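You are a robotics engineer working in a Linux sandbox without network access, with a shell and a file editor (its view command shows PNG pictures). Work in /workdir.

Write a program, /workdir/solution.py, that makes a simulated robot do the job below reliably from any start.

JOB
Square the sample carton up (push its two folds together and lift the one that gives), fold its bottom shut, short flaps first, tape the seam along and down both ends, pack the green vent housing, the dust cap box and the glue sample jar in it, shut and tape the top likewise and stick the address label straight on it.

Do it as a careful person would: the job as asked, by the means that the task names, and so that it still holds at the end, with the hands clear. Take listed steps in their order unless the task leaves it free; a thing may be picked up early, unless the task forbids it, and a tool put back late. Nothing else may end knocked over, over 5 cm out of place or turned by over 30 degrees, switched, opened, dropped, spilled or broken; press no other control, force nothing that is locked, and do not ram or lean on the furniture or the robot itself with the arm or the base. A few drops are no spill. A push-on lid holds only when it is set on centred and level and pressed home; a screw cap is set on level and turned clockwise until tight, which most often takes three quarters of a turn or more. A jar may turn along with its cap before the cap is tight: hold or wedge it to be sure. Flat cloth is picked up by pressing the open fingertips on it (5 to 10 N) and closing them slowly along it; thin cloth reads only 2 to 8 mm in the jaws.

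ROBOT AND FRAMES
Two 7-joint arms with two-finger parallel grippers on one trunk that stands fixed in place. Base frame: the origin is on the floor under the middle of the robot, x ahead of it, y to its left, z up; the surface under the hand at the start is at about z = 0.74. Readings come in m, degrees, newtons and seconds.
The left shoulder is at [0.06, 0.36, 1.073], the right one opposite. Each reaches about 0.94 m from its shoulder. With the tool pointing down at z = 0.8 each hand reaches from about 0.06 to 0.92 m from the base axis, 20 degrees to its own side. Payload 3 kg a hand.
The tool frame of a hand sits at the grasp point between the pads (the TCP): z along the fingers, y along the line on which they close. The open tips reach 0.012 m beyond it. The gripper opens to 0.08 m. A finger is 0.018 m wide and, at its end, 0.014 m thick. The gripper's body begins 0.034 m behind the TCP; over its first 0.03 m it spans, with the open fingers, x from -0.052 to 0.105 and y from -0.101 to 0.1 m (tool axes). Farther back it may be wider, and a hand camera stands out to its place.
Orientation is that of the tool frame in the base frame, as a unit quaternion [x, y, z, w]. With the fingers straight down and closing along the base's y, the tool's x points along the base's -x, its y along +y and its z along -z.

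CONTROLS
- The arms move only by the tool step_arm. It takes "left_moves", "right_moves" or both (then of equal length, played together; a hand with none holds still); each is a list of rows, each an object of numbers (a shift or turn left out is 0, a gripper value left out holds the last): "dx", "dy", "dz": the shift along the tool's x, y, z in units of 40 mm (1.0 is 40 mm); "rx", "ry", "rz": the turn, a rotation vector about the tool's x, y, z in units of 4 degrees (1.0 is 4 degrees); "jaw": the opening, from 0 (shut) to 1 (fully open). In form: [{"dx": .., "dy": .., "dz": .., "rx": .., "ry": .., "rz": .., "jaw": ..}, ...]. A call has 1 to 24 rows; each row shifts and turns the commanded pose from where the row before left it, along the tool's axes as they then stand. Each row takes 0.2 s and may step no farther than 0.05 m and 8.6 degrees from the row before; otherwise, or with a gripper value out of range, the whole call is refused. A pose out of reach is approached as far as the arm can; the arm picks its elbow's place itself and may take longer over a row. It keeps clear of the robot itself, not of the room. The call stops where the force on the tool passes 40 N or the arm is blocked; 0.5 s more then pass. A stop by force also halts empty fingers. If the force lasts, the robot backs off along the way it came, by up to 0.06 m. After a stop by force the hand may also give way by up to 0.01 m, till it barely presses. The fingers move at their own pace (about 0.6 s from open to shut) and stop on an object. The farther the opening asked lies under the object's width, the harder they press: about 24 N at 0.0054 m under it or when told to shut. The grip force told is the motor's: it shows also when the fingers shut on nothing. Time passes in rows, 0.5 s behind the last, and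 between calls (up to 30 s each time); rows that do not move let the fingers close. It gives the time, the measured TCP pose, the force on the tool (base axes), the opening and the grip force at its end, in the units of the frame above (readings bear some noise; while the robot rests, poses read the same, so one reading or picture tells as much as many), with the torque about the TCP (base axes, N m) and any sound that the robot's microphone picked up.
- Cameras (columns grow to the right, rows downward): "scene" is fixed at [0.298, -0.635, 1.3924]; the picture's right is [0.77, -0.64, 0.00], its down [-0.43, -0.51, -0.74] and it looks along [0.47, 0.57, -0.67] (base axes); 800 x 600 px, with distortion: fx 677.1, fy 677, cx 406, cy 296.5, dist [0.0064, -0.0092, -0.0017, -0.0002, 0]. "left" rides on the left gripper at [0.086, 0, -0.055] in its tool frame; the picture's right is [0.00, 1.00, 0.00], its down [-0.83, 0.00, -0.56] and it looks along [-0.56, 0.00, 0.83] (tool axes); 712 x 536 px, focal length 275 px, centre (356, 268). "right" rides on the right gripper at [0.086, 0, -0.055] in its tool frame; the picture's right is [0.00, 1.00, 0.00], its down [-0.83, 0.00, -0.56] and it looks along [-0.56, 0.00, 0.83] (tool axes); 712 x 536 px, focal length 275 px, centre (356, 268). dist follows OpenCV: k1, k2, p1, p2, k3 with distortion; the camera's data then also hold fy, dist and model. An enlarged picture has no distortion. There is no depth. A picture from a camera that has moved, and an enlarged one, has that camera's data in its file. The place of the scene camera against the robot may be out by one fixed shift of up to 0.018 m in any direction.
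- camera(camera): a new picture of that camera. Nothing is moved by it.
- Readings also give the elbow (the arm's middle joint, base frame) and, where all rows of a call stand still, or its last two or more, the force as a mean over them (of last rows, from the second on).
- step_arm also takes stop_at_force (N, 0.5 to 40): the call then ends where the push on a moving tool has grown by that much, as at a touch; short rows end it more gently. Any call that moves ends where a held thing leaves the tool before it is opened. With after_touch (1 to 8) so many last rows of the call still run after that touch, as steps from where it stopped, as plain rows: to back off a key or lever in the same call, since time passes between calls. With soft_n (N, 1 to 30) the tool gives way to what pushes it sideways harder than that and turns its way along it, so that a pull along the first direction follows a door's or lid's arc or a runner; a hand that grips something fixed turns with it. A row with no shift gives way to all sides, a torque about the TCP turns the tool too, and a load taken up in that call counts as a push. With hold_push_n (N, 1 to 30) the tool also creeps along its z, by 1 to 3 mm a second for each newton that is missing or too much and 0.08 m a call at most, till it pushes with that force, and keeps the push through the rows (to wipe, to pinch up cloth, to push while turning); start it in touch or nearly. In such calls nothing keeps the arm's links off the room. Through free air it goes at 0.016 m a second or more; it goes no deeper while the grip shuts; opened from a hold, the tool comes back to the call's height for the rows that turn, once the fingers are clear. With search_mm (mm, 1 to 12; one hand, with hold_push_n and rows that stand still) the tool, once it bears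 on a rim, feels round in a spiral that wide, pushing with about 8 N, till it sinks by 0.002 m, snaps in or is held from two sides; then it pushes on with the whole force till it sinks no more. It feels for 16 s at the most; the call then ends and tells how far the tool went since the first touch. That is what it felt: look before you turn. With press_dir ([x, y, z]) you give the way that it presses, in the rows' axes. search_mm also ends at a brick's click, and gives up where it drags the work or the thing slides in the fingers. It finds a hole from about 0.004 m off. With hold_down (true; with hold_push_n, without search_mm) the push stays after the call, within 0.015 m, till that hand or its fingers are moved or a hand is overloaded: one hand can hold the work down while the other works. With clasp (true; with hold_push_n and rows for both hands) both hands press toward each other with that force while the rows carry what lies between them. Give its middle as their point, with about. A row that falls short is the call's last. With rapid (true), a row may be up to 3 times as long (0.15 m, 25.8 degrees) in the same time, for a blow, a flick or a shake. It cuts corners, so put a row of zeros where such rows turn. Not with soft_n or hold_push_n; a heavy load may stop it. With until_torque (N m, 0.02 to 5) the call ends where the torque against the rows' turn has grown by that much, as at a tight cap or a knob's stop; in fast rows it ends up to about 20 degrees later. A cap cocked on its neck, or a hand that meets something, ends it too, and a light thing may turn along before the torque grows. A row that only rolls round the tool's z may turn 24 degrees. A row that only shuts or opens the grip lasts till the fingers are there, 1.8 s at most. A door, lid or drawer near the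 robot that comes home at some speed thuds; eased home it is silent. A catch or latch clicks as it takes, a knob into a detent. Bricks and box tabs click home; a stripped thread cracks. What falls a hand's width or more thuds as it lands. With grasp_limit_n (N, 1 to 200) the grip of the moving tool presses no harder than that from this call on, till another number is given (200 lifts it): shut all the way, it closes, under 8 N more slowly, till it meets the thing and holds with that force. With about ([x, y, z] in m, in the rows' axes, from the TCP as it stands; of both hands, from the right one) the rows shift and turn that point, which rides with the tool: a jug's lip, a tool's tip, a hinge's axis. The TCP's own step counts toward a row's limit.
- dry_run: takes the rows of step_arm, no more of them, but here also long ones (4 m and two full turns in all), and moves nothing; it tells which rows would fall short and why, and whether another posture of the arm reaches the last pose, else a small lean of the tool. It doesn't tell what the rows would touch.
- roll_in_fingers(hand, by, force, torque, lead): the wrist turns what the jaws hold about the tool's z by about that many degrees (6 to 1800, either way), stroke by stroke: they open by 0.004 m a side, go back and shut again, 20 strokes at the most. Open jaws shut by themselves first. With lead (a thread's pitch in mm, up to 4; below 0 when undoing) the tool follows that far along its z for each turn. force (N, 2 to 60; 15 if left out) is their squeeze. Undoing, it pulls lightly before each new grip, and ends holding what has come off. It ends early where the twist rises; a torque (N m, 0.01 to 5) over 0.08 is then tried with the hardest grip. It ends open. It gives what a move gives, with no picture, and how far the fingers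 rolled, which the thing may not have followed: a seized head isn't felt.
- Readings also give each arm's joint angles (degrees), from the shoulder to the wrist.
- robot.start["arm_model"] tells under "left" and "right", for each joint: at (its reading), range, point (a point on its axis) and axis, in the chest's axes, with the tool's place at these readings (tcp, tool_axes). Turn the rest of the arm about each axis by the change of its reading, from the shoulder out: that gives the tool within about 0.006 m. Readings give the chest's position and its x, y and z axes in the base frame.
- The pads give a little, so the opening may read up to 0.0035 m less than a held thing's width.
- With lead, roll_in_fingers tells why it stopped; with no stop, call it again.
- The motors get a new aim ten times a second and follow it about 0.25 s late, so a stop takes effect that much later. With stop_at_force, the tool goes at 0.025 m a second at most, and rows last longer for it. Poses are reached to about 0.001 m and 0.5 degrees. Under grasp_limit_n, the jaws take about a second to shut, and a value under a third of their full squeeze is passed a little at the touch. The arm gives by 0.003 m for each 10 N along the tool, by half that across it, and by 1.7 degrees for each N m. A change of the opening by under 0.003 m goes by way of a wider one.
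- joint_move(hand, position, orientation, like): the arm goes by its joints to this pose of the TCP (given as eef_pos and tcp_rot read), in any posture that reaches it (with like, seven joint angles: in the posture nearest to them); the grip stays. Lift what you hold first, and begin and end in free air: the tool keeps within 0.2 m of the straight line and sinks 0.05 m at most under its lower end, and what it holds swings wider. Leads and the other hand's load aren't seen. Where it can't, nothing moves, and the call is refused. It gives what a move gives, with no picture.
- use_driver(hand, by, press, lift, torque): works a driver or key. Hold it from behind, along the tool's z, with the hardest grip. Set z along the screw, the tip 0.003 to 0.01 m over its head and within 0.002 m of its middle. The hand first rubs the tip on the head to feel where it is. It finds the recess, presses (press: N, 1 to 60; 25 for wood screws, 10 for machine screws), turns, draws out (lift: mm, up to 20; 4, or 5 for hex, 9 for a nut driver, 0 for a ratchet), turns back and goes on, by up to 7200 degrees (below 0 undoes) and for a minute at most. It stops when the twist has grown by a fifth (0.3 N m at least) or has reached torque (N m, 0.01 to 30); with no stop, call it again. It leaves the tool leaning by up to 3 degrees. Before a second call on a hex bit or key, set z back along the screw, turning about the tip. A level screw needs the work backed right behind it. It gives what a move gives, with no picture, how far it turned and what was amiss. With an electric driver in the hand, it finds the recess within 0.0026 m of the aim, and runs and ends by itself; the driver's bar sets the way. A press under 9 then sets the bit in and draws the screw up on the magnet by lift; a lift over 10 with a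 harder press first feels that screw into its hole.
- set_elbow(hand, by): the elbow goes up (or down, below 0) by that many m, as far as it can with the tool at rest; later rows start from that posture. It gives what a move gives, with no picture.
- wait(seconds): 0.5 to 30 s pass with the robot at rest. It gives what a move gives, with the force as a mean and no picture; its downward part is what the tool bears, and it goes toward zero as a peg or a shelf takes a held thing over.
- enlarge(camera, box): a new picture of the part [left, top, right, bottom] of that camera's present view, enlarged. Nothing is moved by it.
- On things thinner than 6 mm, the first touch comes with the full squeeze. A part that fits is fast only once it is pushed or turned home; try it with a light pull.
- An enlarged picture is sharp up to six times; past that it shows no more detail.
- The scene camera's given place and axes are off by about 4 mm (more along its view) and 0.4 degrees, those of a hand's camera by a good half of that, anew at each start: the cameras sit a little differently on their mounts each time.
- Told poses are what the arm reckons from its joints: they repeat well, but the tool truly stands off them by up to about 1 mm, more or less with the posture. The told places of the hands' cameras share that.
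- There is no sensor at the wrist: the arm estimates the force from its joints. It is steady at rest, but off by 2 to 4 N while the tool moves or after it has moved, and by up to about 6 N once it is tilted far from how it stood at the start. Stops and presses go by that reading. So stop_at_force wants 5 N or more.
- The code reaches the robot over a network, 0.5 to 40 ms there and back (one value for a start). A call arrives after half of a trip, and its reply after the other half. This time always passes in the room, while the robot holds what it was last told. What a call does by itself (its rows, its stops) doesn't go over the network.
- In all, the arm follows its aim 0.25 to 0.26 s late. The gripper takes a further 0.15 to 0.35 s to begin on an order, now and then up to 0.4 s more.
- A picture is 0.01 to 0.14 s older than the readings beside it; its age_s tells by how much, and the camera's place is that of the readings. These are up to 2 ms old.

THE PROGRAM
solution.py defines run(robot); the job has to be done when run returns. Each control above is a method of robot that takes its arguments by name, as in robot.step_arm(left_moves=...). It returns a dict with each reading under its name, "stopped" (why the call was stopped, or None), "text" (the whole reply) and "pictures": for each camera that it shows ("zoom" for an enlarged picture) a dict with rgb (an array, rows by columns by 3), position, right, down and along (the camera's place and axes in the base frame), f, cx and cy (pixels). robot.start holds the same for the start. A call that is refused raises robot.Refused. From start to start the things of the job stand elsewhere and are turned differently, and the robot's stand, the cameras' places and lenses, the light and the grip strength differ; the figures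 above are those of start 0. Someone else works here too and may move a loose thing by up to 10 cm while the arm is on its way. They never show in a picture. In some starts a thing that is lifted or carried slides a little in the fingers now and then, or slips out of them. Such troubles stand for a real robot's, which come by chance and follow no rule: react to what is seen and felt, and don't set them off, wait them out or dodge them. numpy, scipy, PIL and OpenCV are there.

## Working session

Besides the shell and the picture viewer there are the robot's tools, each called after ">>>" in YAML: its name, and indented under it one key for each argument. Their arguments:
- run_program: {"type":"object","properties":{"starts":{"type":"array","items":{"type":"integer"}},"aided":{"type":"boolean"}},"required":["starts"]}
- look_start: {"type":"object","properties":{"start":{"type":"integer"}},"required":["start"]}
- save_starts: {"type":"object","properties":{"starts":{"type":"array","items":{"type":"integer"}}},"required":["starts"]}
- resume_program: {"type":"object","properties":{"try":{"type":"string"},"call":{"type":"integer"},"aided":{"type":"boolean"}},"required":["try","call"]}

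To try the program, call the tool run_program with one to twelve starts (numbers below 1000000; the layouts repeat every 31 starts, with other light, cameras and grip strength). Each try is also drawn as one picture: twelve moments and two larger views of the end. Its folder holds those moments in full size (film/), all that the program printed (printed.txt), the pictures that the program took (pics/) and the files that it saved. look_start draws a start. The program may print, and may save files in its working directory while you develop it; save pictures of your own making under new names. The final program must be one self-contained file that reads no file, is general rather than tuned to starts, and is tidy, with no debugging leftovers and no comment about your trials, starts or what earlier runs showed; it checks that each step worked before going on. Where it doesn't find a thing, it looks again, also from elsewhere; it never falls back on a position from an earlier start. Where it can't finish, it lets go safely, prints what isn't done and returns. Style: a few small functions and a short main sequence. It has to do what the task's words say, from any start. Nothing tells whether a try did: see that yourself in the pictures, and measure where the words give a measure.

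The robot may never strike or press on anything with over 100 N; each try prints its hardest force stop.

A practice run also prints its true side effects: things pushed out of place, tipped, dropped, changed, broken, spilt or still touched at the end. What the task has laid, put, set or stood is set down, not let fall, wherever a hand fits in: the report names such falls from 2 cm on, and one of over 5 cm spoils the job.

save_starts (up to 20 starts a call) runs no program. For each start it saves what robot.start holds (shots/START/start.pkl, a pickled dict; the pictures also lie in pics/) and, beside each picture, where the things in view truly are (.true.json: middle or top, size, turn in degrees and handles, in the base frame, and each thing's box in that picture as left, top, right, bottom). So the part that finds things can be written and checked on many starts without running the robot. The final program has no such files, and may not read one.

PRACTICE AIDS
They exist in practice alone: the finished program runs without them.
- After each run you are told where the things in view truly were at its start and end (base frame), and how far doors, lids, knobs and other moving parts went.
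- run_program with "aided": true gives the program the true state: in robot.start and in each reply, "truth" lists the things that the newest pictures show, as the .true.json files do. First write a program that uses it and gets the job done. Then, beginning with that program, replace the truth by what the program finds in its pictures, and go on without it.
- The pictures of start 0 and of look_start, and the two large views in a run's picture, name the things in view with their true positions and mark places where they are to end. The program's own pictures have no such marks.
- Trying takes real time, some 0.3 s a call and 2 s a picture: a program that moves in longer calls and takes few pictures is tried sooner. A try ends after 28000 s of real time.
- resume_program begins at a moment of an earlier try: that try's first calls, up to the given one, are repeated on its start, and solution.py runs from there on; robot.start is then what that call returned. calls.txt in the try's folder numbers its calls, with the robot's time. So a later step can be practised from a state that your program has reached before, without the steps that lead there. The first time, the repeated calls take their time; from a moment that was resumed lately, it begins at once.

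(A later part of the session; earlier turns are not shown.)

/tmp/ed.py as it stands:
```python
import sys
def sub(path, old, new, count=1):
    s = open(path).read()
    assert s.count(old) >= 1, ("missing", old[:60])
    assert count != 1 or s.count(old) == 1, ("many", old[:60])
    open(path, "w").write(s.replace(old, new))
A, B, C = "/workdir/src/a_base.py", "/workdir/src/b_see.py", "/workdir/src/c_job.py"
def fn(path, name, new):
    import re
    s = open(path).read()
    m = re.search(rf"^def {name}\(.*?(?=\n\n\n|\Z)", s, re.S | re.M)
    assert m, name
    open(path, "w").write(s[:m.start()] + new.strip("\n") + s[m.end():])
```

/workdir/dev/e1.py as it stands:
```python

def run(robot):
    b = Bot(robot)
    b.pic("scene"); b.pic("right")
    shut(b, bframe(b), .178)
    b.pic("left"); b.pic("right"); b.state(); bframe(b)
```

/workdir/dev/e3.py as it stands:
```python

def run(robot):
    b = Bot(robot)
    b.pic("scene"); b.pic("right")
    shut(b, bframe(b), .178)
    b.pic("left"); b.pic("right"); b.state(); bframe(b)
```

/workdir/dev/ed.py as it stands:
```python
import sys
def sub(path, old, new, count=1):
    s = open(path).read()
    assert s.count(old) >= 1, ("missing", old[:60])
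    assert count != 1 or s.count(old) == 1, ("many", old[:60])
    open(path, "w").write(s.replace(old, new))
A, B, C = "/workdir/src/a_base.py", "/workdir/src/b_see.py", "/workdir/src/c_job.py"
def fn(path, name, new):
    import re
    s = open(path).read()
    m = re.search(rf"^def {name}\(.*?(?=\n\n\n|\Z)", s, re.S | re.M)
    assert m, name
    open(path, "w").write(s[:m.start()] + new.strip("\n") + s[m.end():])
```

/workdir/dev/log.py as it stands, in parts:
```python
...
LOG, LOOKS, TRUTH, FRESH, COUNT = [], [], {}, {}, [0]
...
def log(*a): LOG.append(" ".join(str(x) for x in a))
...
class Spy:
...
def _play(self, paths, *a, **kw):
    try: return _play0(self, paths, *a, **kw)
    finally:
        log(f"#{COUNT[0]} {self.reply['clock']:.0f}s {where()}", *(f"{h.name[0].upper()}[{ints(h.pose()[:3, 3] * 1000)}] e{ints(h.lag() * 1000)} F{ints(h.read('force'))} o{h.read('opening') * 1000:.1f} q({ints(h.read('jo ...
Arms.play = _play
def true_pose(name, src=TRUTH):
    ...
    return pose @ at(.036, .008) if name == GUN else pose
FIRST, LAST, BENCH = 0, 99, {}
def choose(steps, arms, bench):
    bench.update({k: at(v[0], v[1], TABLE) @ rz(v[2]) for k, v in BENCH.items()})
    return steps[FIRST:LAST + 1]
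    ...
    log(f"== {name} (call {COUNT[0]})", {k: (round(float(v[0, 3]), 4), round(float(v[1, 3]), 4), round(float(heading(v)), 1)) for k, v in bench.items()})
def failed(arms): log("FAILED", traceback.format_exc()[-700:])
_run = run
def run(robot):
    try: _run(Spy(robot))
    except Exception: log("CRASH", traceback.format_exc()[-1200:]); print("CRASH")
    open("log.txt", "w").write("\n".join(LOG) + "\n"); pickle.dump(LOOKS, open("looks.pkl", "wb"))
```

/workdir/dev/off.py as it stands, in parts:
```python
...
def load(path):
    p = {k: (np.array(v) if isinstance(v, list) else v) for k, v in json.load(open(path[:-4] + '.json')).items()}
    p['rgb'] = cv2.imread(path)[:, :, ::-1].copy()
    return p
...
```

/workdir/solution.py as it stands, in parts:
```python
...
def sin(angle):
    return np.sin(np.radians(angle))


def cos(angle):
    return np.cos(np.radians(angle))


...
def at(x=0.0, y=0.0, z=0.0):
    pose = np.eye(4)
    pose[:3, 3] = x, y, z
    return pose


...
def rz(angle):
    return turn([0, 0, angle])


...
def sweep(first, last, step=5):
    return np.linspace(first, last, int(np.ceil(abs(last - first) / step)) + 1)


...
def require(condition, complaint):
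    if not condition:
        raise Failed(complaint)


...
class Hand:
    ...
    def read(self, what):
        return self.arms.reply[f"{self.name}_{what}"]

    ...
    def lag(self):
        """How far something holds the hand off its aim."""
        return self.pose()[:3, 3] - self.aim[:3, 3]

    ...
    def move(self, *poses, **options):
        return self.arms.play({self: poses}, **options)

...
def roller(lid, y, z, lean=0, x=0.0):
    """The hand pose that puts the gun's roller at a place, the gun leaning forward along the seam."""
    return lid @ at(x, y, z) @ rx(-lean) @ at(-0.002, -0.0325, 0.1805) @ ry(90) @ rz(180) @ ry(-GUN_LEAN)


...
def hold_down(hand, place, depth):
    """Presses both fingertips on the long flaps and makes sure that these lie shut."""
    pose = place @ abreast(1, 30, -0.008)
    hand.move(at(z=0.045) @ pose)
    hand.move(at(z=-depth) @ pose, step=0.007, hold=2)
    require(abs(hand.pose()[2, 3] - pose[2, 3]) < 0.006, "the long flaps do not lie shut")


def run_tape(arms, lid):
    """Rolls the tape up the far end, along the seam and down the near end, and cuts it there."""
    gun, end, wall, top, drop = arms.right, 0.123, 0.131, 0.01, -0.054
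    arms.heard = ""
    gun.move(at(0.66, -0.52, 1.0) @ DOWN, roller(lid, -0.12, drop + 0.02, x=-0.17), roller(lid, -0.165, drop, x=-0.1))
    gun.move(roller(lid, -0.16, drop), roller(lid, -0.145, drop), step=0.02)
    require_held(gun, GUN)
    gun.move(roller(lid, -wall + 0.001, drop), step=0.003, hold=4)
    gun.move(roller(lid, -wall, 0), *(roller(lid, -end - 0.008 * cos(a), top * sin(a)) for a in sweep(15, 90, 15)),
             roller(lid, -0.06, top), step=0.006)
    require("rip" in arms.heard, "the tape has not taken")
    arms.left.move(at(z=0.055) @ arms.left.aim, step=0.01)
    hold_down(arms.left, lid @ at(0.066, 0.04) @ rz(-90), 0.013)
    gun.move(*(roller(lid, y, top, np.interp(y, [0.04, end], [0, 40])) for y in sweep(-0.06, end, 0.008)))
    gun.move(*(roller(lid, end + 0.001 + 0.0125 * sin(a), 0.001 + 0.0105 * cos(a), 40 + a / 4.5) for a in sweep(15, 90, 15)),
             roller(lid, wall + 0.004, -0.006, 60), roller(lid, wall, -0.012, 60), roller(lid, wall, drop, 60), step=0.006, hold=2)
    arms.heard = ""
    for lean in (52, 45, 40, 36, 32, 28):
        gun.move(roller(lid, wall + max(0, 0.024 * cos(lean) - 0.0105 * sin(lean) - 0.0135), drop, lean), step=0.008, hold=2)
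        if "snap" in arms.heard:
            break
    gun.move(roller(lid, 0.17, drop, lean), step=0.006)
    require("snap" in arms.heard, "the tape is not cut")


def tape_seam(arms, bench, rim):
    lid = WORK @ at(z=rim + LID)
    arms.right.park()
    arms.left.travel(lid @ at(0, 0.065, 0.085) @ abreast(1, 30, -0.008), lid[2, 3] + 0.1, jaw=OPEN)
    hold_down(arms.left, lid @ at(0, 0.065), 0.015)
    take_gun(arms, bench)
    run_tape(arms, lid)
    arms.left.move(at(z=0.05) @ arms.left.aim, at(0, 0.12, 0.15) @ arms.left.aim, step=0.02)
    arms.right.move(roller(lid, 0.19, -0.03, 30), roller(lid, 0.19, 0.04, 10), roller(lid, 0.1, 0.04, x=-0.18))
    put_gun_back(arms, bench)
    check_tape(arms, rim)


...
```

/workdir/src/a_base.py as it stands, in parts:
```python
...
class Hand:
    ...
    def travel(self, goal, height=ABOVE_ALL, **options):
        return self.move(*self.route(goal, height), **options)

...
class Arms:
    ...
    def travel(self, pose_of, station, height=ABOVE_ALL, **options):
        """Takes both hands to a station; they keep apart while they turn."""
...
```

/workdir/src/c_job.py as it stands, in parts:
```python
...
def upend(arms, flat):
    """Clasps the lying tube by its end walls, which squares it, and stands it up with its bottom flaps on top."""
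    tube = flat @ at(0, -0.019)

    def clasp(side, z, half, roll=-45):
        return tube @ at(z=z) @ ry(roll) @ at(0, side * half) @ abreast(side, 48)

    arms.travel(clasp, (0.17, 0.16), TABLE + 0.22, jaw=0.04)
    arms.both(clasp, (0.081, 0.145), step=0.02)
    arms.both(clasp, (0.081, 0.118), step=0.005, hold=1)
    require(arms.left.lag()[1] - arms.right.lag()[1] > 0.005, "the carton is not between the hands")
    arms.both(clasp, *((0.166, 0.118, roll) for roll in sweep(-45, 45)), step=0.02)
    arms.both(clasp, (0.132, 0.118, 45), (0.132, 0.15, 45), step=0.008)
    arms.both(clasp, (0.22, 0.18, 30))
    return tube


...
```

>>> resume_program:
  try: "049_start43"
  call: 26
  aided: true

```text
start 43: the program ran to its end; ended at 251 s after 77 calls; force stops 0; side effects: lab carton back bottom is still touched; lab gun is still touched; picture: runs/051_start43/film.png
truly, at the start (base frame, m): sample carton middle [0.73, -0.24, 0.742], turned -90.0 degrees; green vent housing middle [0.618, 0.028, 0.755], turned 47.0 degrees; sample carton inside top [0.685, -0.24, 0.823], turned -90.0 degrees; dust cap box middle [0.704, -0.077, 0.758], turned 6.0 degrees; glue sample jar middle [0.797, 0.133, 0.762], turned 37.0 degrees; address label middle [0.86, 0.01, 0.815], turned -90.0 degrees; sample carton back bottom flap middle [0.639, -0.4, 0.751], turned to 0.0 degrees (shut 90.0, open 0.0); sample carton front bottom flap middle [0.639, -0.24, 0.742], turned to 0.0 degrees (shut 90.0, open 0.0); sample carton left bottom flap middle [0.643, -0.2, 0.748], turned to 0.0 degrees (shut 90.0, open 0.0); sample carton back wall middle [0.73, -0.4, 0.751], turned to 178.0 degrees (shut 90.0, open 0.0); sample carton left wall middle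 [0.73, -0.2, 0.748], turned to 2.0 degrees (shut 90.0, open 0.0); sample carton back top flap middle [0.821, -0.4, 0.751], turned to 0.0 degrees (shut 90.0, open 0.0); sample carton front top flap middle [0.821, -0.24, 0.742], turned to 0.0 degrees (shut 90.0, open 0.0); sample carton left top flap middle [0.817, -0.2, 0.748], turned to 0.0 degrees (shut 90.0, open 0.0)
truly, at the end (base frame, m): sample carton middle [0.548, -0.138, 0.871], turned -36.0 degrees; green vent housing middle [0.626, 0.243, 0.755], turned 135.0 degrees; sample carton inside top [0.597, -0.072, 0.916], turned -36.0 degrees; dust cap box middle [0.626, 0.112, 0.758], turned 0.0 degrees; glue sample jar middle [0.797, 0.133, 0.762], turned 37.0 degrees; address label middle [0.86, 0.01, 0.815], turned -90.0 degrees; sample carton back bottom flap middle [0.626, -0.043, 0.922], turned to 90.3 degrees (shut 90.0, open 0.0); sample carton right bottom flap middle [0.666, -0.121, 0.917], turned to 91.0 degrees (shut 90.0, open 0.0); sample carton front bottom flap middle [0.568, -0.112, 0.946], turned to 53.3 degrees (shut 90.0, open 0.0); red tape gun middle [0.466, -0.109, 1.001], turned -52.0 degrees; sample carton back wall middle [0.65, -0.01, 0.871], turned to 92.4 degrees (shut 90.0, open 0.0); sample carton right wall middle [0.697, -0.146, 0.871], turned to 87.6 degrees (shut 90.0, open 0.0); sample carton left bottom flap middle [0.533, -0.027, 0.918], turned to 90.3 degrees (shut 90.0, open 0.0); sample carton left wall middle [0.501, -0.002, 0.871], turned to 87.6 degrees (shut 90.0, open 0.0); sample carton back top flap middle [0.649, -0.013, 0.78], turned to 4.0 degrees (shut 90.0, open 0.0); sample carton right top flap middle [0.697, -0.147, 0.784], turned to -0.0 degrees (shut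 90.0, open 0.0)
truly, parts that move: sample carton back bottom flap turns from 90 (shut) to 0 (open) degrees: 0 at the start, 0 to 90.3 on the way, 90.3 at the end; sample carton front bottom flap turns from 90 (shut) to 0 (open) degrees: 0 at the start, 0 to 90.3 on the way, 53.3 at the end; sample carton left bottom flap turns from 90 (shut) to 0 (open) degrees: 0 at the start, -8.1 to 146.3 on the way, 90.3 at the end; sample carton back wall turns from 90 (shut) to 0 (open) degrees: 178 at the start, 48.1 to 178 on the way, 92.4 at the end; sample carton left wall turns from 90 (shut) to 0 (open) degrees: 2 at the start, 2 to 131.9 on the way, 87.6 at the end; sample carton back top flap turns from 90 (shut) to 0 (open) degrees: 0 at the start, -0.1 to 4.3 on the way, 4 at the end; sample carton front top flap turns from 90 (shut) to 0 (open) degrees: 0 at the start, -0.2 to 1.9 on the way, 1 at the end; sample carton left top flap turns from 90 (shut) to 0 (open) degrees: 0 at the start, 0 to 0 on the way, 0 at the end
Stopped: the tape is not cut. Not done: tape the bottom, turn the carton over, pack the goods, fold the top, tape the top, stick the label on.
```

```bash
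cd /workdir && ./lg 9 80 | sed -E 's/<[a-z_<>]+//; s/ t[-0-9?,]+$//; s/ o(79|80)\.[0-9]//g' | grep -v "travel" | cut -c1-190
```

```text
#10 71s break_open L[654,-75,753] e1,7,0 F-1,15,5 o49.7 R[646,-497,764] e-1,-9,1 F2,-17,0 o49.9 | c[653,-205,742 -91 0] w4 b0,?,0,0
#11 74s break_open L[653,-76,754] e-1,4,-1 F-1,10,-2 o49.7 R[647,-480,829] e0,-4,1 F1,-8,3 o49.9 | c[652,-207,743 -91 0] w28 b0,?,0,0
#12 79s break_open L[652,-75,755] e-2,1,-1 F0,6,-2 o49.7 R[648,-354,915] e0,-1,1 F-2,-2,3 o50.1 | c[651,-211,746 -91 2] w87 b0,?,0,0
#13 82s break_open L[653,-77,756] e0,3,0 F0,11,1 o49.7 R[646,-474,840] e0,-4,3 F-2,-8,6 o50.1 | c[652,-209,744 -91 1] w34 b0,?,0,0
#14 85s break_open R[645,-510,917] e-1,1,0 F1,0,0 o49.9 | c[651,-213,742 -91 0] w28 b0,?,0,0
#16 93s overbend L[652,-74,756] e-1,1,0 F0,9,-2 o49.7 R[650,-304,913] e0,0,0 F0,-5,3 | c[650,-213,742 -91 0] w88 b0,?,0,0
#17 94s overbend R[650,-306,915] e0,1,6 F-2,-2,13 | c[650,-213,742 -91 0] w87 b0,?,0,0
#18 97s overbend L[656,117,948] e-1,-3,0 F-1,1,0 o49.7 | c[650,-213,742 -91 0] w87 b0,?,0,0
#19 100s overbend R[650,-195,876] e-1,2,0 F0,2,3 | c[649,-214,742 -91 0] w132 b0,?,0,0
#21 112s overbend R[648,-354,910] e-1,2,-2 F-1,0,2 | c[649,-216,742 -91 0] w73 b0,?,0,0
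#23 119s upend L[651,-73,822] e-2,-1,0 F-2,3,-1 o39.8 R[646,-390,820] e-1,2,-2 F0,1,1 o40.0 | c[649,-216,742 -91 0] w74 b0,?,0,0
#24 121s upend L[652,-94,822] e0,6,0 F-2,17,0 o39.8 R[646,-371,822] e-1,-6,0 F3,-11,2 o40.5 | c[650,-232,742 -92 0] w90 b0,?,0,0
#25 126s upend L[655,-94,906] e1,5,-1 F2,19,-2 o39.8 R[649,-370,905] e-1,-6,-2 F2,-13,-1 o40.0 | c[571,-231,905 -91 90] w90 b0,?,0,0
#26 129s upend L[652,-68,872] e-3,-1,0 F1,2,-2 o39.8 R[648,-395,871] e-1,2,-2 F2,2,0 o40.0 | c[569,-231,871 -90 90] w89 b0,?,0,0
#27 130s upend L[653,-40,960] e-1,-3,-1 F0,4,-1 o39.8 R[648,-426,959] e0,1,-2 F2,1,0 o40.0 | c[569,-231,871 -90 90] w89 b0,?,0,0
   carton off 0,0,0 0.5
#32 137s bring_to_work L[650,-104,978] e-2,-2,-2 F-2,1,1 o59.8 R[650,-361,978] e0,1,-2 F0,1,1 o60.0 | c[569,-231,871 -90 90] w89 b0,-0,0,0
#33 139s bring_to_work L[650,-104,978] e-2,-2,-2 F-1,2,2 o3.2 R[650,-361,977] e0,1,-3 F0,0,1 o3.2 | c[569,-231,871 -90 90] w90 b-7,-7,0,0
#34 143s bring_to_work L[522,-117,979] e-1,-1,-1 F1,0,0 o3.2 R[767,-204,977] e0,1,-2 F-3,2,1 o3.2 | c[616,-235,872 -20 90] w89 b-8,-8,0,0
#35 145s bring_to_work L[520,-116,978] e-2,-1,-1 F-1,1,1 o40.3 R[768,-204,977] e1,0,-2 F-1,1,-1 o40.3 | c[612,-234,871 -20 90] w89 b-1,-1,0,0
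#36 146s bring_to_work L[520,-117,1028] e-2,-1,-2 F0,2,-1 o40.3 R[768,-204,1027] e1,0,-2 F-1,0,-1 o40.3 | c[612,-234,871 -20 90] w89 b-1,-1,0,0
== fold the bottom (call 36) {'vent housing': (0.626, 0.243, 135.0), 'dust cap box': (0.626, 0.112, 0.0), 'glue jar': (0.797, 0.133, 37.0), 'tape gun': (0.7881, -0.6519, 10.0), 'label': (0.8
#38 150s fold_short_flaps L[475,-100,973] e-3,-1,-2 F-1,0,1 o0.0 R[811,-221,973] e-1,0,-2 F-1,1,0 o0.0 | c[612,-234,871 -20 90] w89 b-1,-1,0,0
#39 151s fold_short_flaps L[474,-100,973] e-4,-1,-2 F-3,0,1 R[812,-221,973] e0,0,-2 F1,1,-2 | c[614,-235,872 -20 90] w89 b7,6,0,0
#41 158s fold_short_flaps L[507,-111,903] e1,-2,2 F4,-3,3 R[782,-210,903] e-2,1,1 F-3,3,6 | c[615,-235,871 -20 90] w89 b145,150,0,0
#43 170s fold_short_flaps L[508,-112,944] e-3,-1,-2 F-2,0,1 R[779,-209,943] e0,0,-2 F-1,0,0 | c[614,-235,871 -20 90] w89 b88,91,0,0
#44 171s fold_short_flaps L[504,-110,1028] e-2,-1,-2 F-1,0,1 R[784,-211,1027] e0,0,-3 F0,1,-1 | c[614,-235,871 -20 90] w89 b88,91,0,0
   flaps c[614,-235,871 -20 90] w89 b88,91,0,0
#48 181s fold_long_flaps L[674,-81,925] e0,0,3 F2,6,8 R[617,-239,924] e1,-1,1 F-1,-5,7 | c[615,-236,871 -20 90] w89 b90,91,84,82
#50 188s fold_long_flaps L[685,-48,1024] e-2,-3,-2 F-2,2,-2 R[603,-274,1024] e-1,1,-2 F0,1,1 | c[614,-236,871 -20 90] w89 b88,91,48,47
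== tape the bottom (call 50) {'vent housing': (0.626, 0.243, 135.0), 'dust cap box': (0.626, 0.112, 0.0), 'glue jar': (0.797, 0.133, 37.0), 'tape gun': (0.7881, -0.6519, 10.0), 'label': (0.8
#53 194s hold_down L[582,-140,982] e-2,-2,-2 F0,0,0 | c[614,-236,871 -20 90] w89 b88,91,48,47
#54 197s hold_down L[582,-142,938] e-3,-4,15 F-4,3,30 o78.2 | c[614,-238,871 -20 90] w89 b90,91,90,90
#57 202s take_gun R[716,-689,770] e-1,1,-1 F-1,0,0 o55.0 | c[614,-238,871 -20 90] w89 b90,91,90,90
#58 204s grip R[716,-689,769] e-1,0,-2 F-1,1,1 o22.1 | c[614,-238,871 -20 90] w89 b90,91,90,90
#59 205s take_gun R[716,-688,869] e-1,1,-2 F-1,1,-4 o21.9 | c[614,-238,871 -20 90] w89 b90,91,90,90
#60 210s run_tape R[796,-323,1048] e0,0,-2 F2,2,-4 o21.9 | c[614,-238,871 -20 90] w89 b90,91,90,90
#61 212s run_tape R[811,-222,1048] e0,1,-3 F3,2,-3 o21.9 | c[614,-238,871 -20 90] w89 b90,91,90,90
#62 214s run_tape R[798,-217,1048] e1,0,-2 F4,1,-3 o22.1 | c[614,-238,871 -20 90] w89 b90,91,90,90
   ! 63 run_tape heard: rip
#64 221s run_tape R[734,-193,1116] e2,0,1 F8,-1,3 o28.8 | c[614,-238,871 -20 90] w89 b91,91,90,90
   ! 65 run_tape heard: rip, rip
#65 223s run_tape L[583,-140,976] e-2,-2,-3 F-6,0,-1 | c[562,-219,874 -17 90] w88 b89,91,53,54
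#66 226s hold_down L[628,-87,982] e-1,-2,-2 F-1,2,-1 | c[544,-156,872 -33 90] w88 b89,91,53,52
#67 228s hold_down L[629,-87,936] e0,-2,11 F-6,5,25 o78.9 | c[547,-139,872 -36 90] w88 b90,91,53,90
   ! 68 run_tape heard: snap
#68 234s run_tape R[444,-86,1090] e1,2,-3 F2,2,-4 o21.9 | c[548,-138,872 -36 90] w88 b90,91,53,90
#70 241s run_tape R[390,-66,985] e1,3,-3 F3,2,-4 o21.9 | c[548,-138,871 -36 90] w88 b90,91,53,90
#71 243s run_tape R[407,-72,1004] e0,4,-3 F2,1,-4 o21.9 | c[548,-138,871 -36 90] w88 b90,91,53,90
#72 244s run_tape R[423,-78,1018] e0,3,-3 F1,1,-3 o21.9 | c[548,-138,871 -36 90] w88 b90,91,53,90
#73 246s run_tape R[435,-83,1027] e0,3,-2 F2,1,-4 o21.9 | c[548,-138,871 -36 90] w88 b90,91,53,90
#74 247s run_tape R[446,-86,1032] e0,3,-3 F2,3,-3 o21.9 | c[548,-138,871 -36 90] w88 b90,91,53,90
#75 248s run_tape R[456,-91,1037] e0,2,-3 F2,1,-5 o21.9 | c[548,-138,871 -36 90] w88 b90,91,53,90
#76 249s run_tape R[466,-95,1042] e0,2,-3 F2,0,-4 o21.9 | c[548,-138,871 -36 90] w88 b90,91,53,90
#77 251s run_tape R[432,-81,1041] e0,3,-3 F3,3,-3 o21.9 | c[548,-138,871 -36 90] w88 b90,91,53,90
FAILED Traceback (most recent call last):
  File "solution.py", line 765, in run
    steps[0][1]()
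    ~~~~~~~~~~~^^
  File "solution.py", line 755, in 
    ("tape the bottom", lambda: tape_seam(arms, bench, RIM_INVERTED)),
                                ~~~~~~~~~^^^^^^^^^^^^^^^^^^^^^^^^^^^
  File "solution.py", line 680, in tape_seam
    run_tape(arms, lid)
    ~~~~~~~~^^^^^^^^^^^
  File "solution.py", line 671, in run_tape
    require("snap" in arms.heard, "the tape is not cut")
    ~~~~~~~^^^^^^^^^^^^^^^^^^^^^^^^^^^^^^^^^^^^^^^^^^^^^
  File "solution.py", line 131, in require
    raise Failed(complaint)
.Failed: the tape is not cut
```

```bash
cd /workdir; for r in 033 034 036; do echo == $r; grep -E "^#" runs/$r*/printed.txt | sed -E 's/ q\[[^]]*\]//' | cut -c1-130 | head -16; done; ls runs/036*; grep -n "roller\|def gun\|^H" dev/lib.py dev/fo.py dev/e1.py dev/e3.py | head
```

```text
== 033
#3 180s  l [ 598 -128  946] e[ 1  0 -2] a0.3 F[1 2 7] o0.0801
#4 182s straddle l [ 597 -129  938] e[0 0 8] a0.2 F[-2  2 23] o0.079
#6 183s  r [ 840 -224 1050] e[0 0 0] a0.2 F[-1 -1 -7] o0.0218
#7 186s press r [ 830 -221 1050] e[ 1 -2  0] a1.7 F[ 6 -1 -6] o0.0218
#8 188s up r [ 830 -220 1106] e[ 1 -1  0] a1.7 F[ 6 -4 -6] o0.0218 heard: rip, rip
#9 190s edge r [ 825 -218 1115] e[1 0 0] a0.8 F[ 1 -3 -4] o0.0218 heard: rip
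#10 193s top r [ 766 -194 1118] e[0 1 4] a0.1 F[ 1 -1  4] o0.0218 heard: rip
== 034
#3 194s  r [ 766 -195 1118] e[0 1 4] a0.2 F[ 2  0 10] o0.0218
#4 196s  l [ 596 -130  952] e[  0   0 -14] a0.6 F[-1  2  0] o0.0801
#5 199s  l [664 -87 938] e[ -1   0 -12] a0.3 F[-6  4  5] o0.0795 heard: rip
#6 201s anchor l [665 -88 938] e[0 0 7] a0.2 F[-1  1  4] o0.0801 stopped in row 6 (left hand): the force on the tool passed its li
== 036
#3 209s anchor l [664 -88 938] e[-1  0 12] a0.1 F[-8  5 22] o0.0798
#4 210s edge r [ 421  -63 1042] e[ 0  0 -1] a0.6 F[ 0  1 -4] o0.0218
#5 212s down r [ 424  -63 1029] e[-2  1 -2] a1.2 F[-6  1 -5] o0.0218 heard: rip
#6 214s down r [425 -64 986] e[-1  1 -2] a1.1 F[-6  2 -2] o0.0218 heard: rip
#8 216s cut50 r [ 446  -72 1009] e[-1  0 -2] a0.9 F[-7  0 -5] o0.0218
#9 218s cut40 r [ 470  -82 1027] e[-1  1 -2] a1.2 F[-7  2 -4] o0.0218 heard: snap
#10 219s cut34 r [ 484  -86 1038] e[-2  1  0] a1.0 F[-11   4   2] o0.0218
#11 220s cut28 r [ 497  -91 1046] e[-4  3  2] a1.3 F[-13   5   6] o0.0221
#12 222s cut20 r [ 518  -97 1055] e[-4  4  4] a1.5 F[-16   6  15] o0.0224
#14 224s away r [ 492  -90 1050] e[ 0  0 -1] a0.5 F[ 0 -2 -4] o0.0221
#15 225s  l [574 -16 967] e[-1  0  1] a0.5 F[-2  0  0] o0.0801
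calls.txt
film
film.png
pics
printed.txt
solution.py
dev/lib.py:113:H = T([-.04, -.017, 0], DOWN)
dev/lib.py:114:def gun_at(p, phi, yaw=0):
```

```bash
cd /workdir && ls runs/051*/film; sed -n 118,135p runs/036*/calls.txt | cut -c1-200
```

```text
00_0s.png
01_23s.png
02_40s.png
03_59s.png
04_74s.png
05_93s.png
06_109s.png
07_133s.png
08_151s.png
09_191s.png
10_214s.png
11_251s.png
118 188.3 s step_arm
119 190.0 s step_arm
120 192.9 s step_arm
121 192.9 s camera
122 193.0 s camera
123 193.0 s camera
124 193.1 s camera
125 193.1 s camera
126 193.8 s step_arm
127 196.1 s step_arm
128 199.4 s step_arm
129 201.1 s step_arm
130 201.2 s camera
131 204.3 s step_arm
132 207.2 s step_arm
133 207.2 s camera
134 207.3 s camera
135 208.6 s step_arm
```

```bash
cd /workdir && for r in 033 034 035; do awk '/^def run\(robot\)/{c++} c==1' runs/$r*/solution.py | sed -n 1,22p | grep -v "^$" | sed '/^_run\|^import/,$d' | cut -c1-220; done; grep -E "^#" runs/035*/printed.txt | sed -E 's/ q\[[^]]*\]//' | cut -c1-120 | head; grep -n "def gun\|def G\|def rol" -A3 runs/033*/solution.py | cut -c1-200 | head -14
```

```text
def run(robot):
    b = Bot(robot)
    b.pic("scene"); b.pic("left")
    B = bframe(b); hz = .178; hl = hz + .004
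    print(b.r["left_eef_pos"], b.r["left_force"], b.r["left_moment"])
    yaw = np.degrees(np.arctan2(B[1, 0], B[0, 0])) - 90
    at = lambda y, z, phi, x=0: gun_at((B @ V(x, y, z, 1))[:3], phi, yaw) @ H
    def st():
        b.state(); print("   ", [v for k, v in b.fresh.items() if "tape" in k and "gun" not in k], b.r["right_moment"])
    b.go(left=straddle(B, .09, hl + .012, 0, t=30)); st()
    b.go(left=straddle(B, .09, hl - .006, 0, t=30), step=.008, hold=2, tag="straddle"); st()
    b.pic("left")
    b.go(right=at(-.14, .13, 0), step=.01, hold=2); st()
    b.go(right=at(-.128, .13, 0), step=.003, hold=4, tag="press"); st()
    b.go(right=at(-.128, .185, 0), step=.006, hold=1, tag="up"); st()
    b.go(right=[at(-.123 - .007 * cos(a), .185 + .009 * sin(a), 0) for a in range(15, 91, 15)], tag="edge"); st()
    b.go(right=at(-.06, .194, 0), step=.006, hold=1, tag="top"); st()
    b.pic("right"); b.pic("scene"); b.pic("left"); st()
def run(robot):
    b = Bot(robot)
    b.pic("scene"); b.pic("left")
    B = bframe(b); hz = .178; hl = hz + .004
    yaw = np.degrees(np.arctan2(B[1, 0], B[0, 0])) - 90
    at = lambda y, z, phi, x=0: gun_at((B @ V(x, y, z, 1))[:3], phi, yaw) @ H
    def st():
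        b.state(); print("   ", [v for k, v in b.fresh.items() if "tape" in k and "gun" not in k], b.r["right_moment"])
    b.go(right=at(-.06, .194, 0))
    b.go(left=straddle(B, .09, hl + .03, 0, t=30), step=.01); st()
    b.go(left=[anchor(B, hl + .03, .07), anchor(B, hl + .015)])
    b.go(left=anchor(B, hl - .004), step=.006, hold=2, tag="anchor"); st()
    b.pic("left")
    b.go(right=at(.04, .194, 0), step=.008, tag="top"); st()
    b.go(right=[at(y, .194, np.interp(y, [.04, .123], [0, 40])) for y in np.linspace(.04, .123, 12)], tag="top"); st()
    b.pic("left")
    b.go(right=[at(.123 + .007 * sin(a), .185 + .009 * cos(a), 40 + a / 4.5) for a in range(15, 91, 15)], tag="edge"); st()
    b.go(right=at(.129, .13, 60), step=.006, hold=1, tag="down"); st()
    b.pic("left")
    for phi in (50, 40, 34, 28, 20):
        b.go(right=at(.129 + max(0, .024 * cos(phi) - .0105 * sin(phi) - .0125), .13, phi), turn=3, hold=2, tag=f"cut{phi}"); print(b.r["right_moment"])
    b.pic("left")
def run(robot):
    b = Bot(robot)
    b.pic("scene"); b.pic("left")
    B = bframe(b); hz = .178; hl = hz + .004
    yaw = np.degrees(np.arctan2(B[1, 0], B[0, 0])) - 90
    at = lambda y, z, phi, x=0: gun_at((B @ V(x, y, z, 1))[:3], phi, yaw) @ H
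    def st():
        b.state(); print("   ", [v for k, v in b.fresh.items() if "tape" in k and "gun" not in k], b.r["right_moment"])
    b.cmd['left'][2, 3] -= .0145; b.cmd['right'][2, 3] -= .004
    b.go(right=at(-.06, .194, 0))
    b.go(left=straddle(B, .09, hl + .03, 0, t=30), step=.01); st()
    b.go(left=[anchor(B, hl + .03, .07), anchor(B, hl + .015)])
    b.go(left=anchor(B, hl - .004), step=.006, hold=2, tag="anchor"); st()
    b.pic("left")
    b.go(right=at(.04, .194, 0), step=.008, tag="top"); st()
    b.go(right=[at(y, .194, np.interp(y, [.04, .123], [0, 40])) for y in np.linspace(.04, .123, 12)], tag="top"); st()
    b.pic("left")
    b.go(right=[at(.123 + .007 * sin(a), .185 + .009 * cos(a), 40 + a / 4.5) for a in range(15, 91, 15)], tag="edge"); st()
    b.go(right=at(.129, .13, 60), step=.006, hold=1, tag="down"); st()
    b.pic("left")
    for phi in (50, 40, 34, 28, 20):
        b.go(right=at(.129 + max(0, .024 * cos(phi) - .0105 * sin(phi) - .0125), .13, phi), turn=3, hold=2, tag=f"cut{phi}"); print(b.r["right_moment"])
#3 194s  r [ 765 -195 1118] e[-1  0  4] a0.1 F[0 0 2] o0.0218
#4 196s  l [ 596 -130  967] e[0 0 1] a0.6 F[0 2 1] o0.0801
#5 199s  l [664 -88 951] e[-1  0  0] a0.6 F[-3  1 -2] o0.0801
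#6 201s anchor l [664 -88 938] e[-1 -1  7] a0.2 F[-5  3 12] o0.0795
#8 204s top r [ 672 -159 1118] e[0 1 3] a0.2 F[ 1 -1  7] o0.0218 heard: rip, rip, rip
#9 207s top r [ 480  -85 1094] e[0 0 1] a1.3 F[-1 -2  4] o0.0218 heard: rip, rip
#11 209s edge r [ 426  -63 1045] e[-1  1  1] a1.4 F[-6  4  4] o0.0218
#12 212s down r [424 -62 992] e[-4  3  4] a4.1 F[-13   2  13] o0.0277
#14 213s cut50 r [ 446  -71 1017] e[-3  3  6] a5.1 F[-16   3  19] o0.028
#15 215s cut40 r [ 470  -80 1038] e[-4  3  9] a6.6 F[ 0 -2 -6] o0.0224 stopped in row 6 (right hand): the force on the t
114:def gun_at(p, phi, yaw=0):
115-    # travel along -X (turned by yaw); phi: forward lean
116-    R0 = np.column_stack([V(0, 0, -1), V(1, 0, 0), V(0, -1, 0)])
117-    return T(p, rz(yaw) @ ry(-phi) @ R0) @ T(-ROLLER)
```

View /workdir/runs/051_start43/film/10_214s.png

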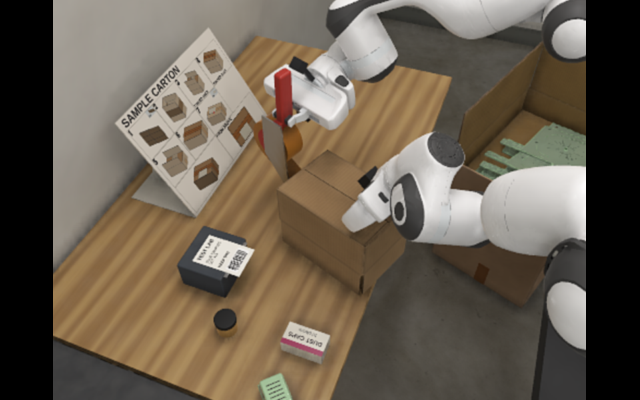

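```bash
cd /workdir && cat > /tmp/e.py <<'E'
exec(open('/workdir/dev/ed.py').read())
sub(C, '''    gun.move(roller(lid, -wall + 0.001, drop), step=0.003, hold=4)
    gun.move(roller(lid, -wall, 0), *(roller(lid, -end - 0.008 * cos(a), top * sin(a)) for a in sweep(15, 90, 15)),
             roller(lid, -0.06, top), step=0.006)
    require("rip" in arms.heard, "the tape has not taken")
    arms.left.move(at(z=0.055) @ arms.left.aim, step=0.01)
    hold_down(arms.left, lid @ at(0.066, 0.04) @ rz(-90), 0.013)
''', '''    anchor, lid = lid @ at(0.066, 0.04) @ rz(-90), at(*-gun.lag()) @ lid
    gun.move(roller(lid, -wall + 0.001, drop), step=0.003, hold=4)
    gun.move(roller(lid, -wall, -0.01), step=0.006)
    gun.move(*(roller(lid, -end - 0.0125 * cos(a), 0.0155 * sin(a)) for a in sweep(0, 90, 18)),
             roller(lid, -0.113, top), roller(lid, -0.06, top), step=0.006)
    require("rip" in arms.heard and gun.read("opening") < 0.025, "the tape has not taken")
    arms.left.move(at(z=0.055) @ arms.left.aim, step=0.01)
    hold_down(arms.left, anchor, 0.012)
''')
sub(C, "lid @ at(0, 0.065), 0.015)", "lid @ at(0, 0.065), 0.012)")
L = '/workdir/dev/log.py'
sub(L, "    finally:\n        log(", "    finally:\n        AIMS[COUNT[0]] = [h.aim.tolist() for h in self.hands]\n        log(")
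sub(L, "FIRST, LAST, BENCH = 0, 99, {}", "FIRST, LAST, BENCH, AIM, AIMS, BASE = 0, 99, {}, None, {}, 0")
sub(L, "def choose(steps, arms, bench):\n", "def resync(arms):\n    for h, a in zip(arms.hands, AIM or ()): h.aim = np.array(a)\ndef choose(steps, arms, bench):\n    resync(arms)\n")
sub(L, "    try: _run(Spy(robot))", "    COUNT[0] = BASE; AIMS[BASE] = AIM\n    try: _run(Spy(robot))")
sub(L, 'pickle.dump(LOOKS, open("looks.pkl", "wb"))', 'pickle.dump(LOOKS, open("looks.pkl", "wb")); pickle.dump(AIMS, open("aims.pkl", "wb"))')
sub(L, 'def failed(arms): log("FAILED", traceback.format_exc()[-700:])', 'def failed(arms): log("FAILED", [f.name for f in traceback.extract_tb(sys.exc_info()[2])][2:], sys.exc_info()[1])')
E
python3 /tmp/e.py
cat > rs <<'E'
#!/usr/bin/env python3
# rs run stepno|@call [last] [mode] [extra files]: builds solution.py to resume that run; prints the call number
import sys, glob, re, pickle, os, subprocess
os.chdir('/workdir'); a = sys.argv[1:] + ['99', 'aid'][len(sys.argv) - 3:]; D = sorted(glob.glob(f'runs/{a[0]}*'))[0]
names = ['find', 'clear', 'square', 'fold the b', 'tape the b', 'turn', 'pack', 'fold the t', 'tape the t', 'stick']
rows = [(int(re.search(r'call (\d+)', l)[1]), next(i for i, n in enumerate(names) if l[3:].startswith(n)), l[l.index('{'):].strip()) for l in open(D + '/log.txt') if l.startswith('==')]
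if a[1][0] == '@': call = int(a[1][1:]); _, n, bench = [r for r in rows if r[0] <= call][-1]
else: call, n, bench = [r for r in rows if r[1] == int(a[1])][0]
A = pickle.load(open(D + '/aims.pkl', 'rb')); aim = A[max(k for k in A if k <= call)]
subprocess.run(['./mk', *a[3:]], env={**os.environ, 'PRE': f"FIRST,LAST,BASE={n},{a[2]},{call};BENCH={bench};AIM={aim}\n" + os.environ.get('PRE', '')}); print(D, 'call', call)
E
./mk aid
```

```text
(no output)
```

>>> run_program:
  starts: [43]
  aided: true

```text
start 43: the program ran to its end; ended at 118 s after 50 calls; force stops 1, the hardest at 43 N; side effects: lab carton right is still touched; lab carton left is still touched; lab carton back bottom is still touched; picture: runs/052_start43/film.png
truly, at the start (base frame, m): sample carton middle [0.73, -0.24, 0.742], turned -90.0 degrees; green vent housing middle [0.618, 0.028, 0.755], turned 47.0 degrees; sample carton inside top [0.685, -0.24, 0.823], turned -90.0 degrees; dust cap box middle [0.704, -0.077, 0.758], turned 6.0 degrees; glue sample jar middle [0.797, 0.133, 0.762], turned 37.0 degrees; address label middle [0.86, 0.01, 0.815], turned -90.0 degrees; sample carton back bottom flap middle [0.639, -0.4, 0.751], turned to 0.0 degrees (shut 90.0, open 0.0); sample carton front bottom flap middle [0.639, -0.24, 0.742], turned to 0.0 degrees (shut 90.0, open 0.0); sample carton left bottom flap middle [0.643, -0.2, 0.748], turned to 0.0 degrees (shut 90.0, open 0.0); sample carton back wall middle [0.73, -0.4, 0.751], turned to 178.0 degrees (shut 90.0, open 0.0); sample carton left wall middle [0.73, -0.2, 0.748], turned to 2.0 degrees (shut 90.0, open 0.0); sample carton back top flap middle [0.821, -0.4, 0.751], turned to 0.0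 degrees (shut 90.0, open 0.0); sample carton front top flap middle [0.821, -0.24, 0.742], turned to 0.0 degrees (shut 90.0, open 0.0); sample carton left top flap middle [0.817, -0.2, 0.748], turned to 0.0 degrees (shut 90.0, open 0.0)
truly, at the end (base frame, m): sample carton middle [0.637, -0.151, 0.742], turned -87.0 degrees; green vent housing middle [0.626, 0.242, 0.755], turned 135.0 degrees; sample carton inside top [0.593, -0.153, 0.824], turned -87.0 degrees; dust cap box middle [0.625, 0.112, 0.758], turned 0.0 degrees; glue sample jar middle [0.797, 0.133, 0.762], turned 37.0 degrees; address label middle [0.86, 0.01, 0.815], turned -90.0 degrees; sample carton left wall middle [0.634, -0.088, 0.8], turned to 43.4 degrees (shut 90.0, open 0.0); sample carton right wall middle [0.647, -0.33, 0.798], turned to 43.4 degrees (shut 90.0, open 0.0); sample carton left top flap middle [0.721, -0.083, 0.8], turned to 0.0 degrees (shut 90.0, open 0.0); sample carton right bottom flap middle [0.56, -0.335, 0.798], turned to -0.0 degrees (shut 90.0, open 0.0); sample carton right top flap middle [0.734, -0.325, 0.798], turned to -0.0 degrees (shut 90.0, open 0.0); sample carton left bottom flap middle [0.546, -0.092, 0.8], turned to 0.0 degrees (shut 90.0, open 0.0); sample carton back wall middle [0.644, -0.266, 0.856], turned to 136.6 degrees (shut 90.0, open 0.0); sample carton front top flap middle [0.728, -0.146, 0.742], turned to 0.3 degrees (shut 90.0, open 0.0); sample carton back bottom flap middle [0.552, -0.272, 0.856], turned to 0.0 degrees (shut 90.0, open 0.0); sample carton back top flap middle [0.735, -0.261, 0.856], turned to 0.0 degrees (shut 90.0, open 0.0)
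truly, parts that move: sample carton back bottom flap turns from 90 (shut) to 0 (open) degrees: 0 at the start, 0 to 0 on the way, 0 at the end; sample carton front bottom flap turns from 90 (shut) to 0 (open) degrees: 0 at the start, 0 to 0.1 on the way, 0.1 at the end; sample carton left bottom flap turns from 90 (shut) to 0 (open) degrees: 0 at the start, 0 to 0 on the way, 0 at the end; sample carton back wall turns from 90 (shut) to 0 (open) degrees: 178 at the start, 48 to 178 on the way, 136.6 at the end; sample carton left wall turns from 90 (shut) to 0 (open) degrees: 2 at the start, 2 to 132 on the way, 43.4 at the end; sample carton back top flap turns from 90 (shut) to 0 (open) degrees: 0 at the start, 0 to 0 on the way, 0 at the end; sample carton front top flap turns from 90 (shut) to 0 (open) degrees: 0 at the start, 0 to 0.3 on the way, 0.3 at the end; sample carton left top flap turns from 90 (shut) to 0 (open) degrees: 0 at the start, 0 to 0 on the way, 0 at the end
Stopped: stopped in row 6 (left hand): the force on the tool passed its limit at 43 N (the readings are from after the stop); the commanded pose is now the measured one. Not done: square the carton up, fold the bottom, tape the bottom, turn the carton over, pack the goods, fold the top, tape the top, stick the label on.
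```

```bash
cd /workdir && sed -i 's#| cut -c1-#| sed -E "s/<[a-z_<>]+//; s/ o(79|80)\\.[0-9]//g; s/ \\{.*//" | cut -c1-#' lg && ./lg 35 80 | sed -E 's/ b[-0-9?,]+ t[-0-9?,]+$//'
```

```text
#35 65s travel L[652,-83,772] e-1,-1,-1 F-1,1,0 o49.7 R[645,-528,776] e0,-1,-1 F0,1,0 o49.9 | c[650,-220,742 -91 0] w2
#36 69s break_open L[655,-75,753] e2,7,0 F-2,16,5 o49.7 R[645,-497,763] e0,-10,1 F0,-15,0 o49.9 | c[652,-205,742 -91 0] w4
#37 72s break_open L[653,-76,754] e0,4,-1 F-1,10,0 o49.7 R[646,-480,829] e0,-5,1 F0,-8,2 o50.1 | c[651,-208,742 -91 0] w28
#38 78s break_open L[652,-74,755] e0,2,-1 F0,7,-1 o49.7 R[648,-354,915] e1,-1,1 F-2,-2,3 o50.1 | c[651,-209,746 -91 2] w86
#39 81s break_open L[652,-76,754] e0,3,-1 F-2,10,0 o49.7 R[647,-474,840] e1,-4,2 F-1,-8,5 o50.1 | c[651,-208,743 -91 1] w33
#40 84s break_open R[645,-510,916] e0,0,-2 F0,0,0 o49.9 | c[650,-213,742 -91 0] w29
#41 87s travel R[646,-463,805] e0,0,-1 F0,2,1 | c[650,-212,742 -91 0] w20
#42 91s overbend L[652,-74,756] e0,2,0 F1,6,-1 o49.7 R[650,-304,913] e1,0,0 F-1,-4,4 | c[651,-213,742 -91 0] w88
#43 92s overbend R[650,-306,916] e1,1,6 F-3,-2,14 | c[651,-213,742 -91 0] w87
#44 95s overbend L[656,118,948] e0,-1,0 F-1,0,-2 o49.7 | c[651,-213,742 -91 0] w87
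#45 98s overbend R[652,-196,876] e1,1,-1 F0,0,3 | c[650,-215,742 -91 0] w132
#47 110s overbend R[648,-355,909] e0,1,-2 F0,1,0 | c[650,-216,742 -91 0] w72
#48 115s travel L[652,-58,910] e0,-1,-1 F-1,3,-2 o39.8 R[646,-406,909] e0,1,-2 F1,2,2 o40.0 | c[650,-216,742 -91 0] w72
#49 116s upend L[652,-73,826] e0,-1,4 F-2,6,11 o38.2 R[646,-395,819] e0,-4,-3 F2,-4,0 o40.0 | c[635,-143,742 -87 0] w40
   ! 50 upend stopped in row 6 (left hand): the force on the tool passed its limit at 43 N (the readings are from after the stop); the commanded pose is now the measured one
#50 118s upend L[656,-77,829] e0,0,0 F0,6,5 o40.5 R[647,-390,818] e0,0,0 F2,-4,0 o40.0 | c[637,-151,742 -87 0] w43
FAILED ['square_up', 'upend', 'both', '_play', 'play', 'require'] stopped in row 6 (left hand): the force on the tool passed its limit at 43 N (the readings are from after the stop); the commanded pose is now the measured one
```

```bash
cd /workdir && cat > /tmp/e.py <<'E'
exec(open('/workdir/dev/ed.py').read())
sub(C, "arms.travel(clasp, (0.17, 0.16),", "arms.travel(clasp, (0.17, 0.19),")
sub(C, "(0.081, 0.145), step=0.02", "(0.081, 0.155), step=0.02")
E
python3 /tmp/e.py; ./rs 052 2
```

```text
runs/052_start43 call 26
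```

>>> resume_program:
  try: "052_start43"
  call: 26
  aided: true

```text
start 43: the program ran to its end; ended at 409 s after 135 calls; force stops 1, the hardest at 44 N; side effects: lab housing is still touched; lab carton right is still touched; picture: runs/053_start43/film.png
truly, at the start (base frame, m): sample carton middle [0.73, -0.24, 0.742], turned -90.0 degrees; green vent housing middle [0.618, 0.028, 0.755], turned 47.0 degrees; sample carton inside top [0.685, -0.24, 0.823], turned -90.0 degrees; dust cap box middle [0.704, -0.077, 0.758], turned 6.0 degrees; glue sample jar middle [0.797, 0.133, 0.762], turned 37.0 degrees; address label middle [0.86, 0.01, 0.815], turned -90.0 degrees; sample carton back bottom flap middle [0.639, -0.4, 0.751], turned to 0.0 degrees (shut 90.0, open 0.0); sample carton front bottom flap middle [0.639, -0.24, 0.742], turned to 0.0 degrees (shut 90.0, open 0.0); sample carton left bottom flap middle [0.643, -0.2, 0.748], turned to 0.0 degrees (shut 90.0, open 0.0); sample carton back wall middle [0.73, -0.4, 0.751], turned to 178.0 degrees (shut 90.0, open 0.0); sample carton left wall middle [0.73, -0.2, 0.748], turned to 2.0 degrees (shut 90.0, open 0.0); sample carton back top flap middle [0.821, -0.4, 0.751], turned to 0.0 degrees (shut 90.0, open 0.0); sample carton front top flap middle [0.821, -0.24, 0.742], turned to 0.0 degrees (shut 90.0, open 0.0); sample carton left top flap middle [0.817, -0.2, 0.748], turned to 0.0 degrees (shut 90.0, open 0.0)
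truly, at the end (base frame, m): sample carton middle [0.571, 0.083, 0.829], turned 94.0 degrees; green vent housing middle [0.63, 0.069, 0.804], turned -174.0 degrees; glue sample jar middle [0.797, 0.133, 0.762], turned 37.0 degrees; address label middle [0.86, 0.01, 0.815], turned -90.0 degrees; sample carton front bottom flap middle [0.612, 0.086, 0.779], turned to 89.8 degrees (shut 90.0, open 0.0); sample carton right bottom flap middle [0.647, 0.172, 0.781], turned to 89.7 degrees (shut 90.0, open 0.0); sample carton back bottom flap middle [0.693, 0.097, 0.779], turned to 89.6 degrees (shut 90.0, open 0.0); sample carton right wall middle [0.643, 0.213, 0.827], turned to 88.2 degrees (shut 90.0, open 0.0); sample carton back wall middle [0.734, 0.101, 0.83], turned to 91.7 degrees (shut 90.0, open 0.0); sample carton left bottom flap middle [0.658, 0.01, 0.784], turned to 89.8 degrees (shut 90.0, open 0.0); sample carton front top flap middle [0.539, 0.082, 0.905], turned to -51.4 degrees (shut 90.0, open 0.0); sample carton right top flap middle [0.642, 0.216, 0.915], turned to -1.0 degrees (shut 90.0, open 0.0); sample carton left wall middle [0.662, -0.03, 0.831], turned to 88.2 degrees (shut 90.0, open 0.0); sample carton back top flap middle [0.765, 0.104, 0.906], turned to -50.5 degrees (shut 90.0, open 0.0); sample carton left top flap middle [0.661, -0.029, 0.919], turned to -1.0 degrees (shut 90.0, open 0.0); label feeder middle [0.886, 0.01, 0.777], turned -90.0 degrees
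truly, parts that move: sample carton back bottom flap turns from 90 (shut) to 0 (open) degrees: 0 at the start, 0 to 90.4 on the way, 89.6 at the end; sample carton front bottom flap turns from 90 (shut) to 0 (open) degrees: 0 at the start, 0 to 90.4 on the way, 89.8 at the end; sample carton left bottom flap turns from 90 (shut) to 0 (open) degrees: 0 at the start, -8 to 145.3 on the way, 89.8 at the end; sample carton back wall turns from 90 (shut) to 0 (open) degrees: 178 at the start, 47.9 to 178 on the way, 91.7 at the end; sample carton left wall turns from 90 (shut) to 0 (open) degrees: 2 at the start, 2 to 132.1 on the way, 88.2 at the end; sample carton back top flap turns from 90 (shut) to 0 (open) degrees: 0 at the start, -87.6 to 1.3 on the way, -50.5 at the end; sample carton front top flap turns from 90 (shut) to 0 (open) degrees: 0 at the start, -89 to 1.9 on the way, -51.4 at the end; sample carton left top flap turns from 90 (shut) to 0 (open) degrees: 0 at the start, -7.9 to 0 on the way, -1 at the end
Stopped: stopped in row 6 (left hand): the force on the tool passed its limit at 44 N (the readings are from after the stop); the commanded pose is now the measured one. Not done: pack the goods, fold the top, tape the top, stick the label on.
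```

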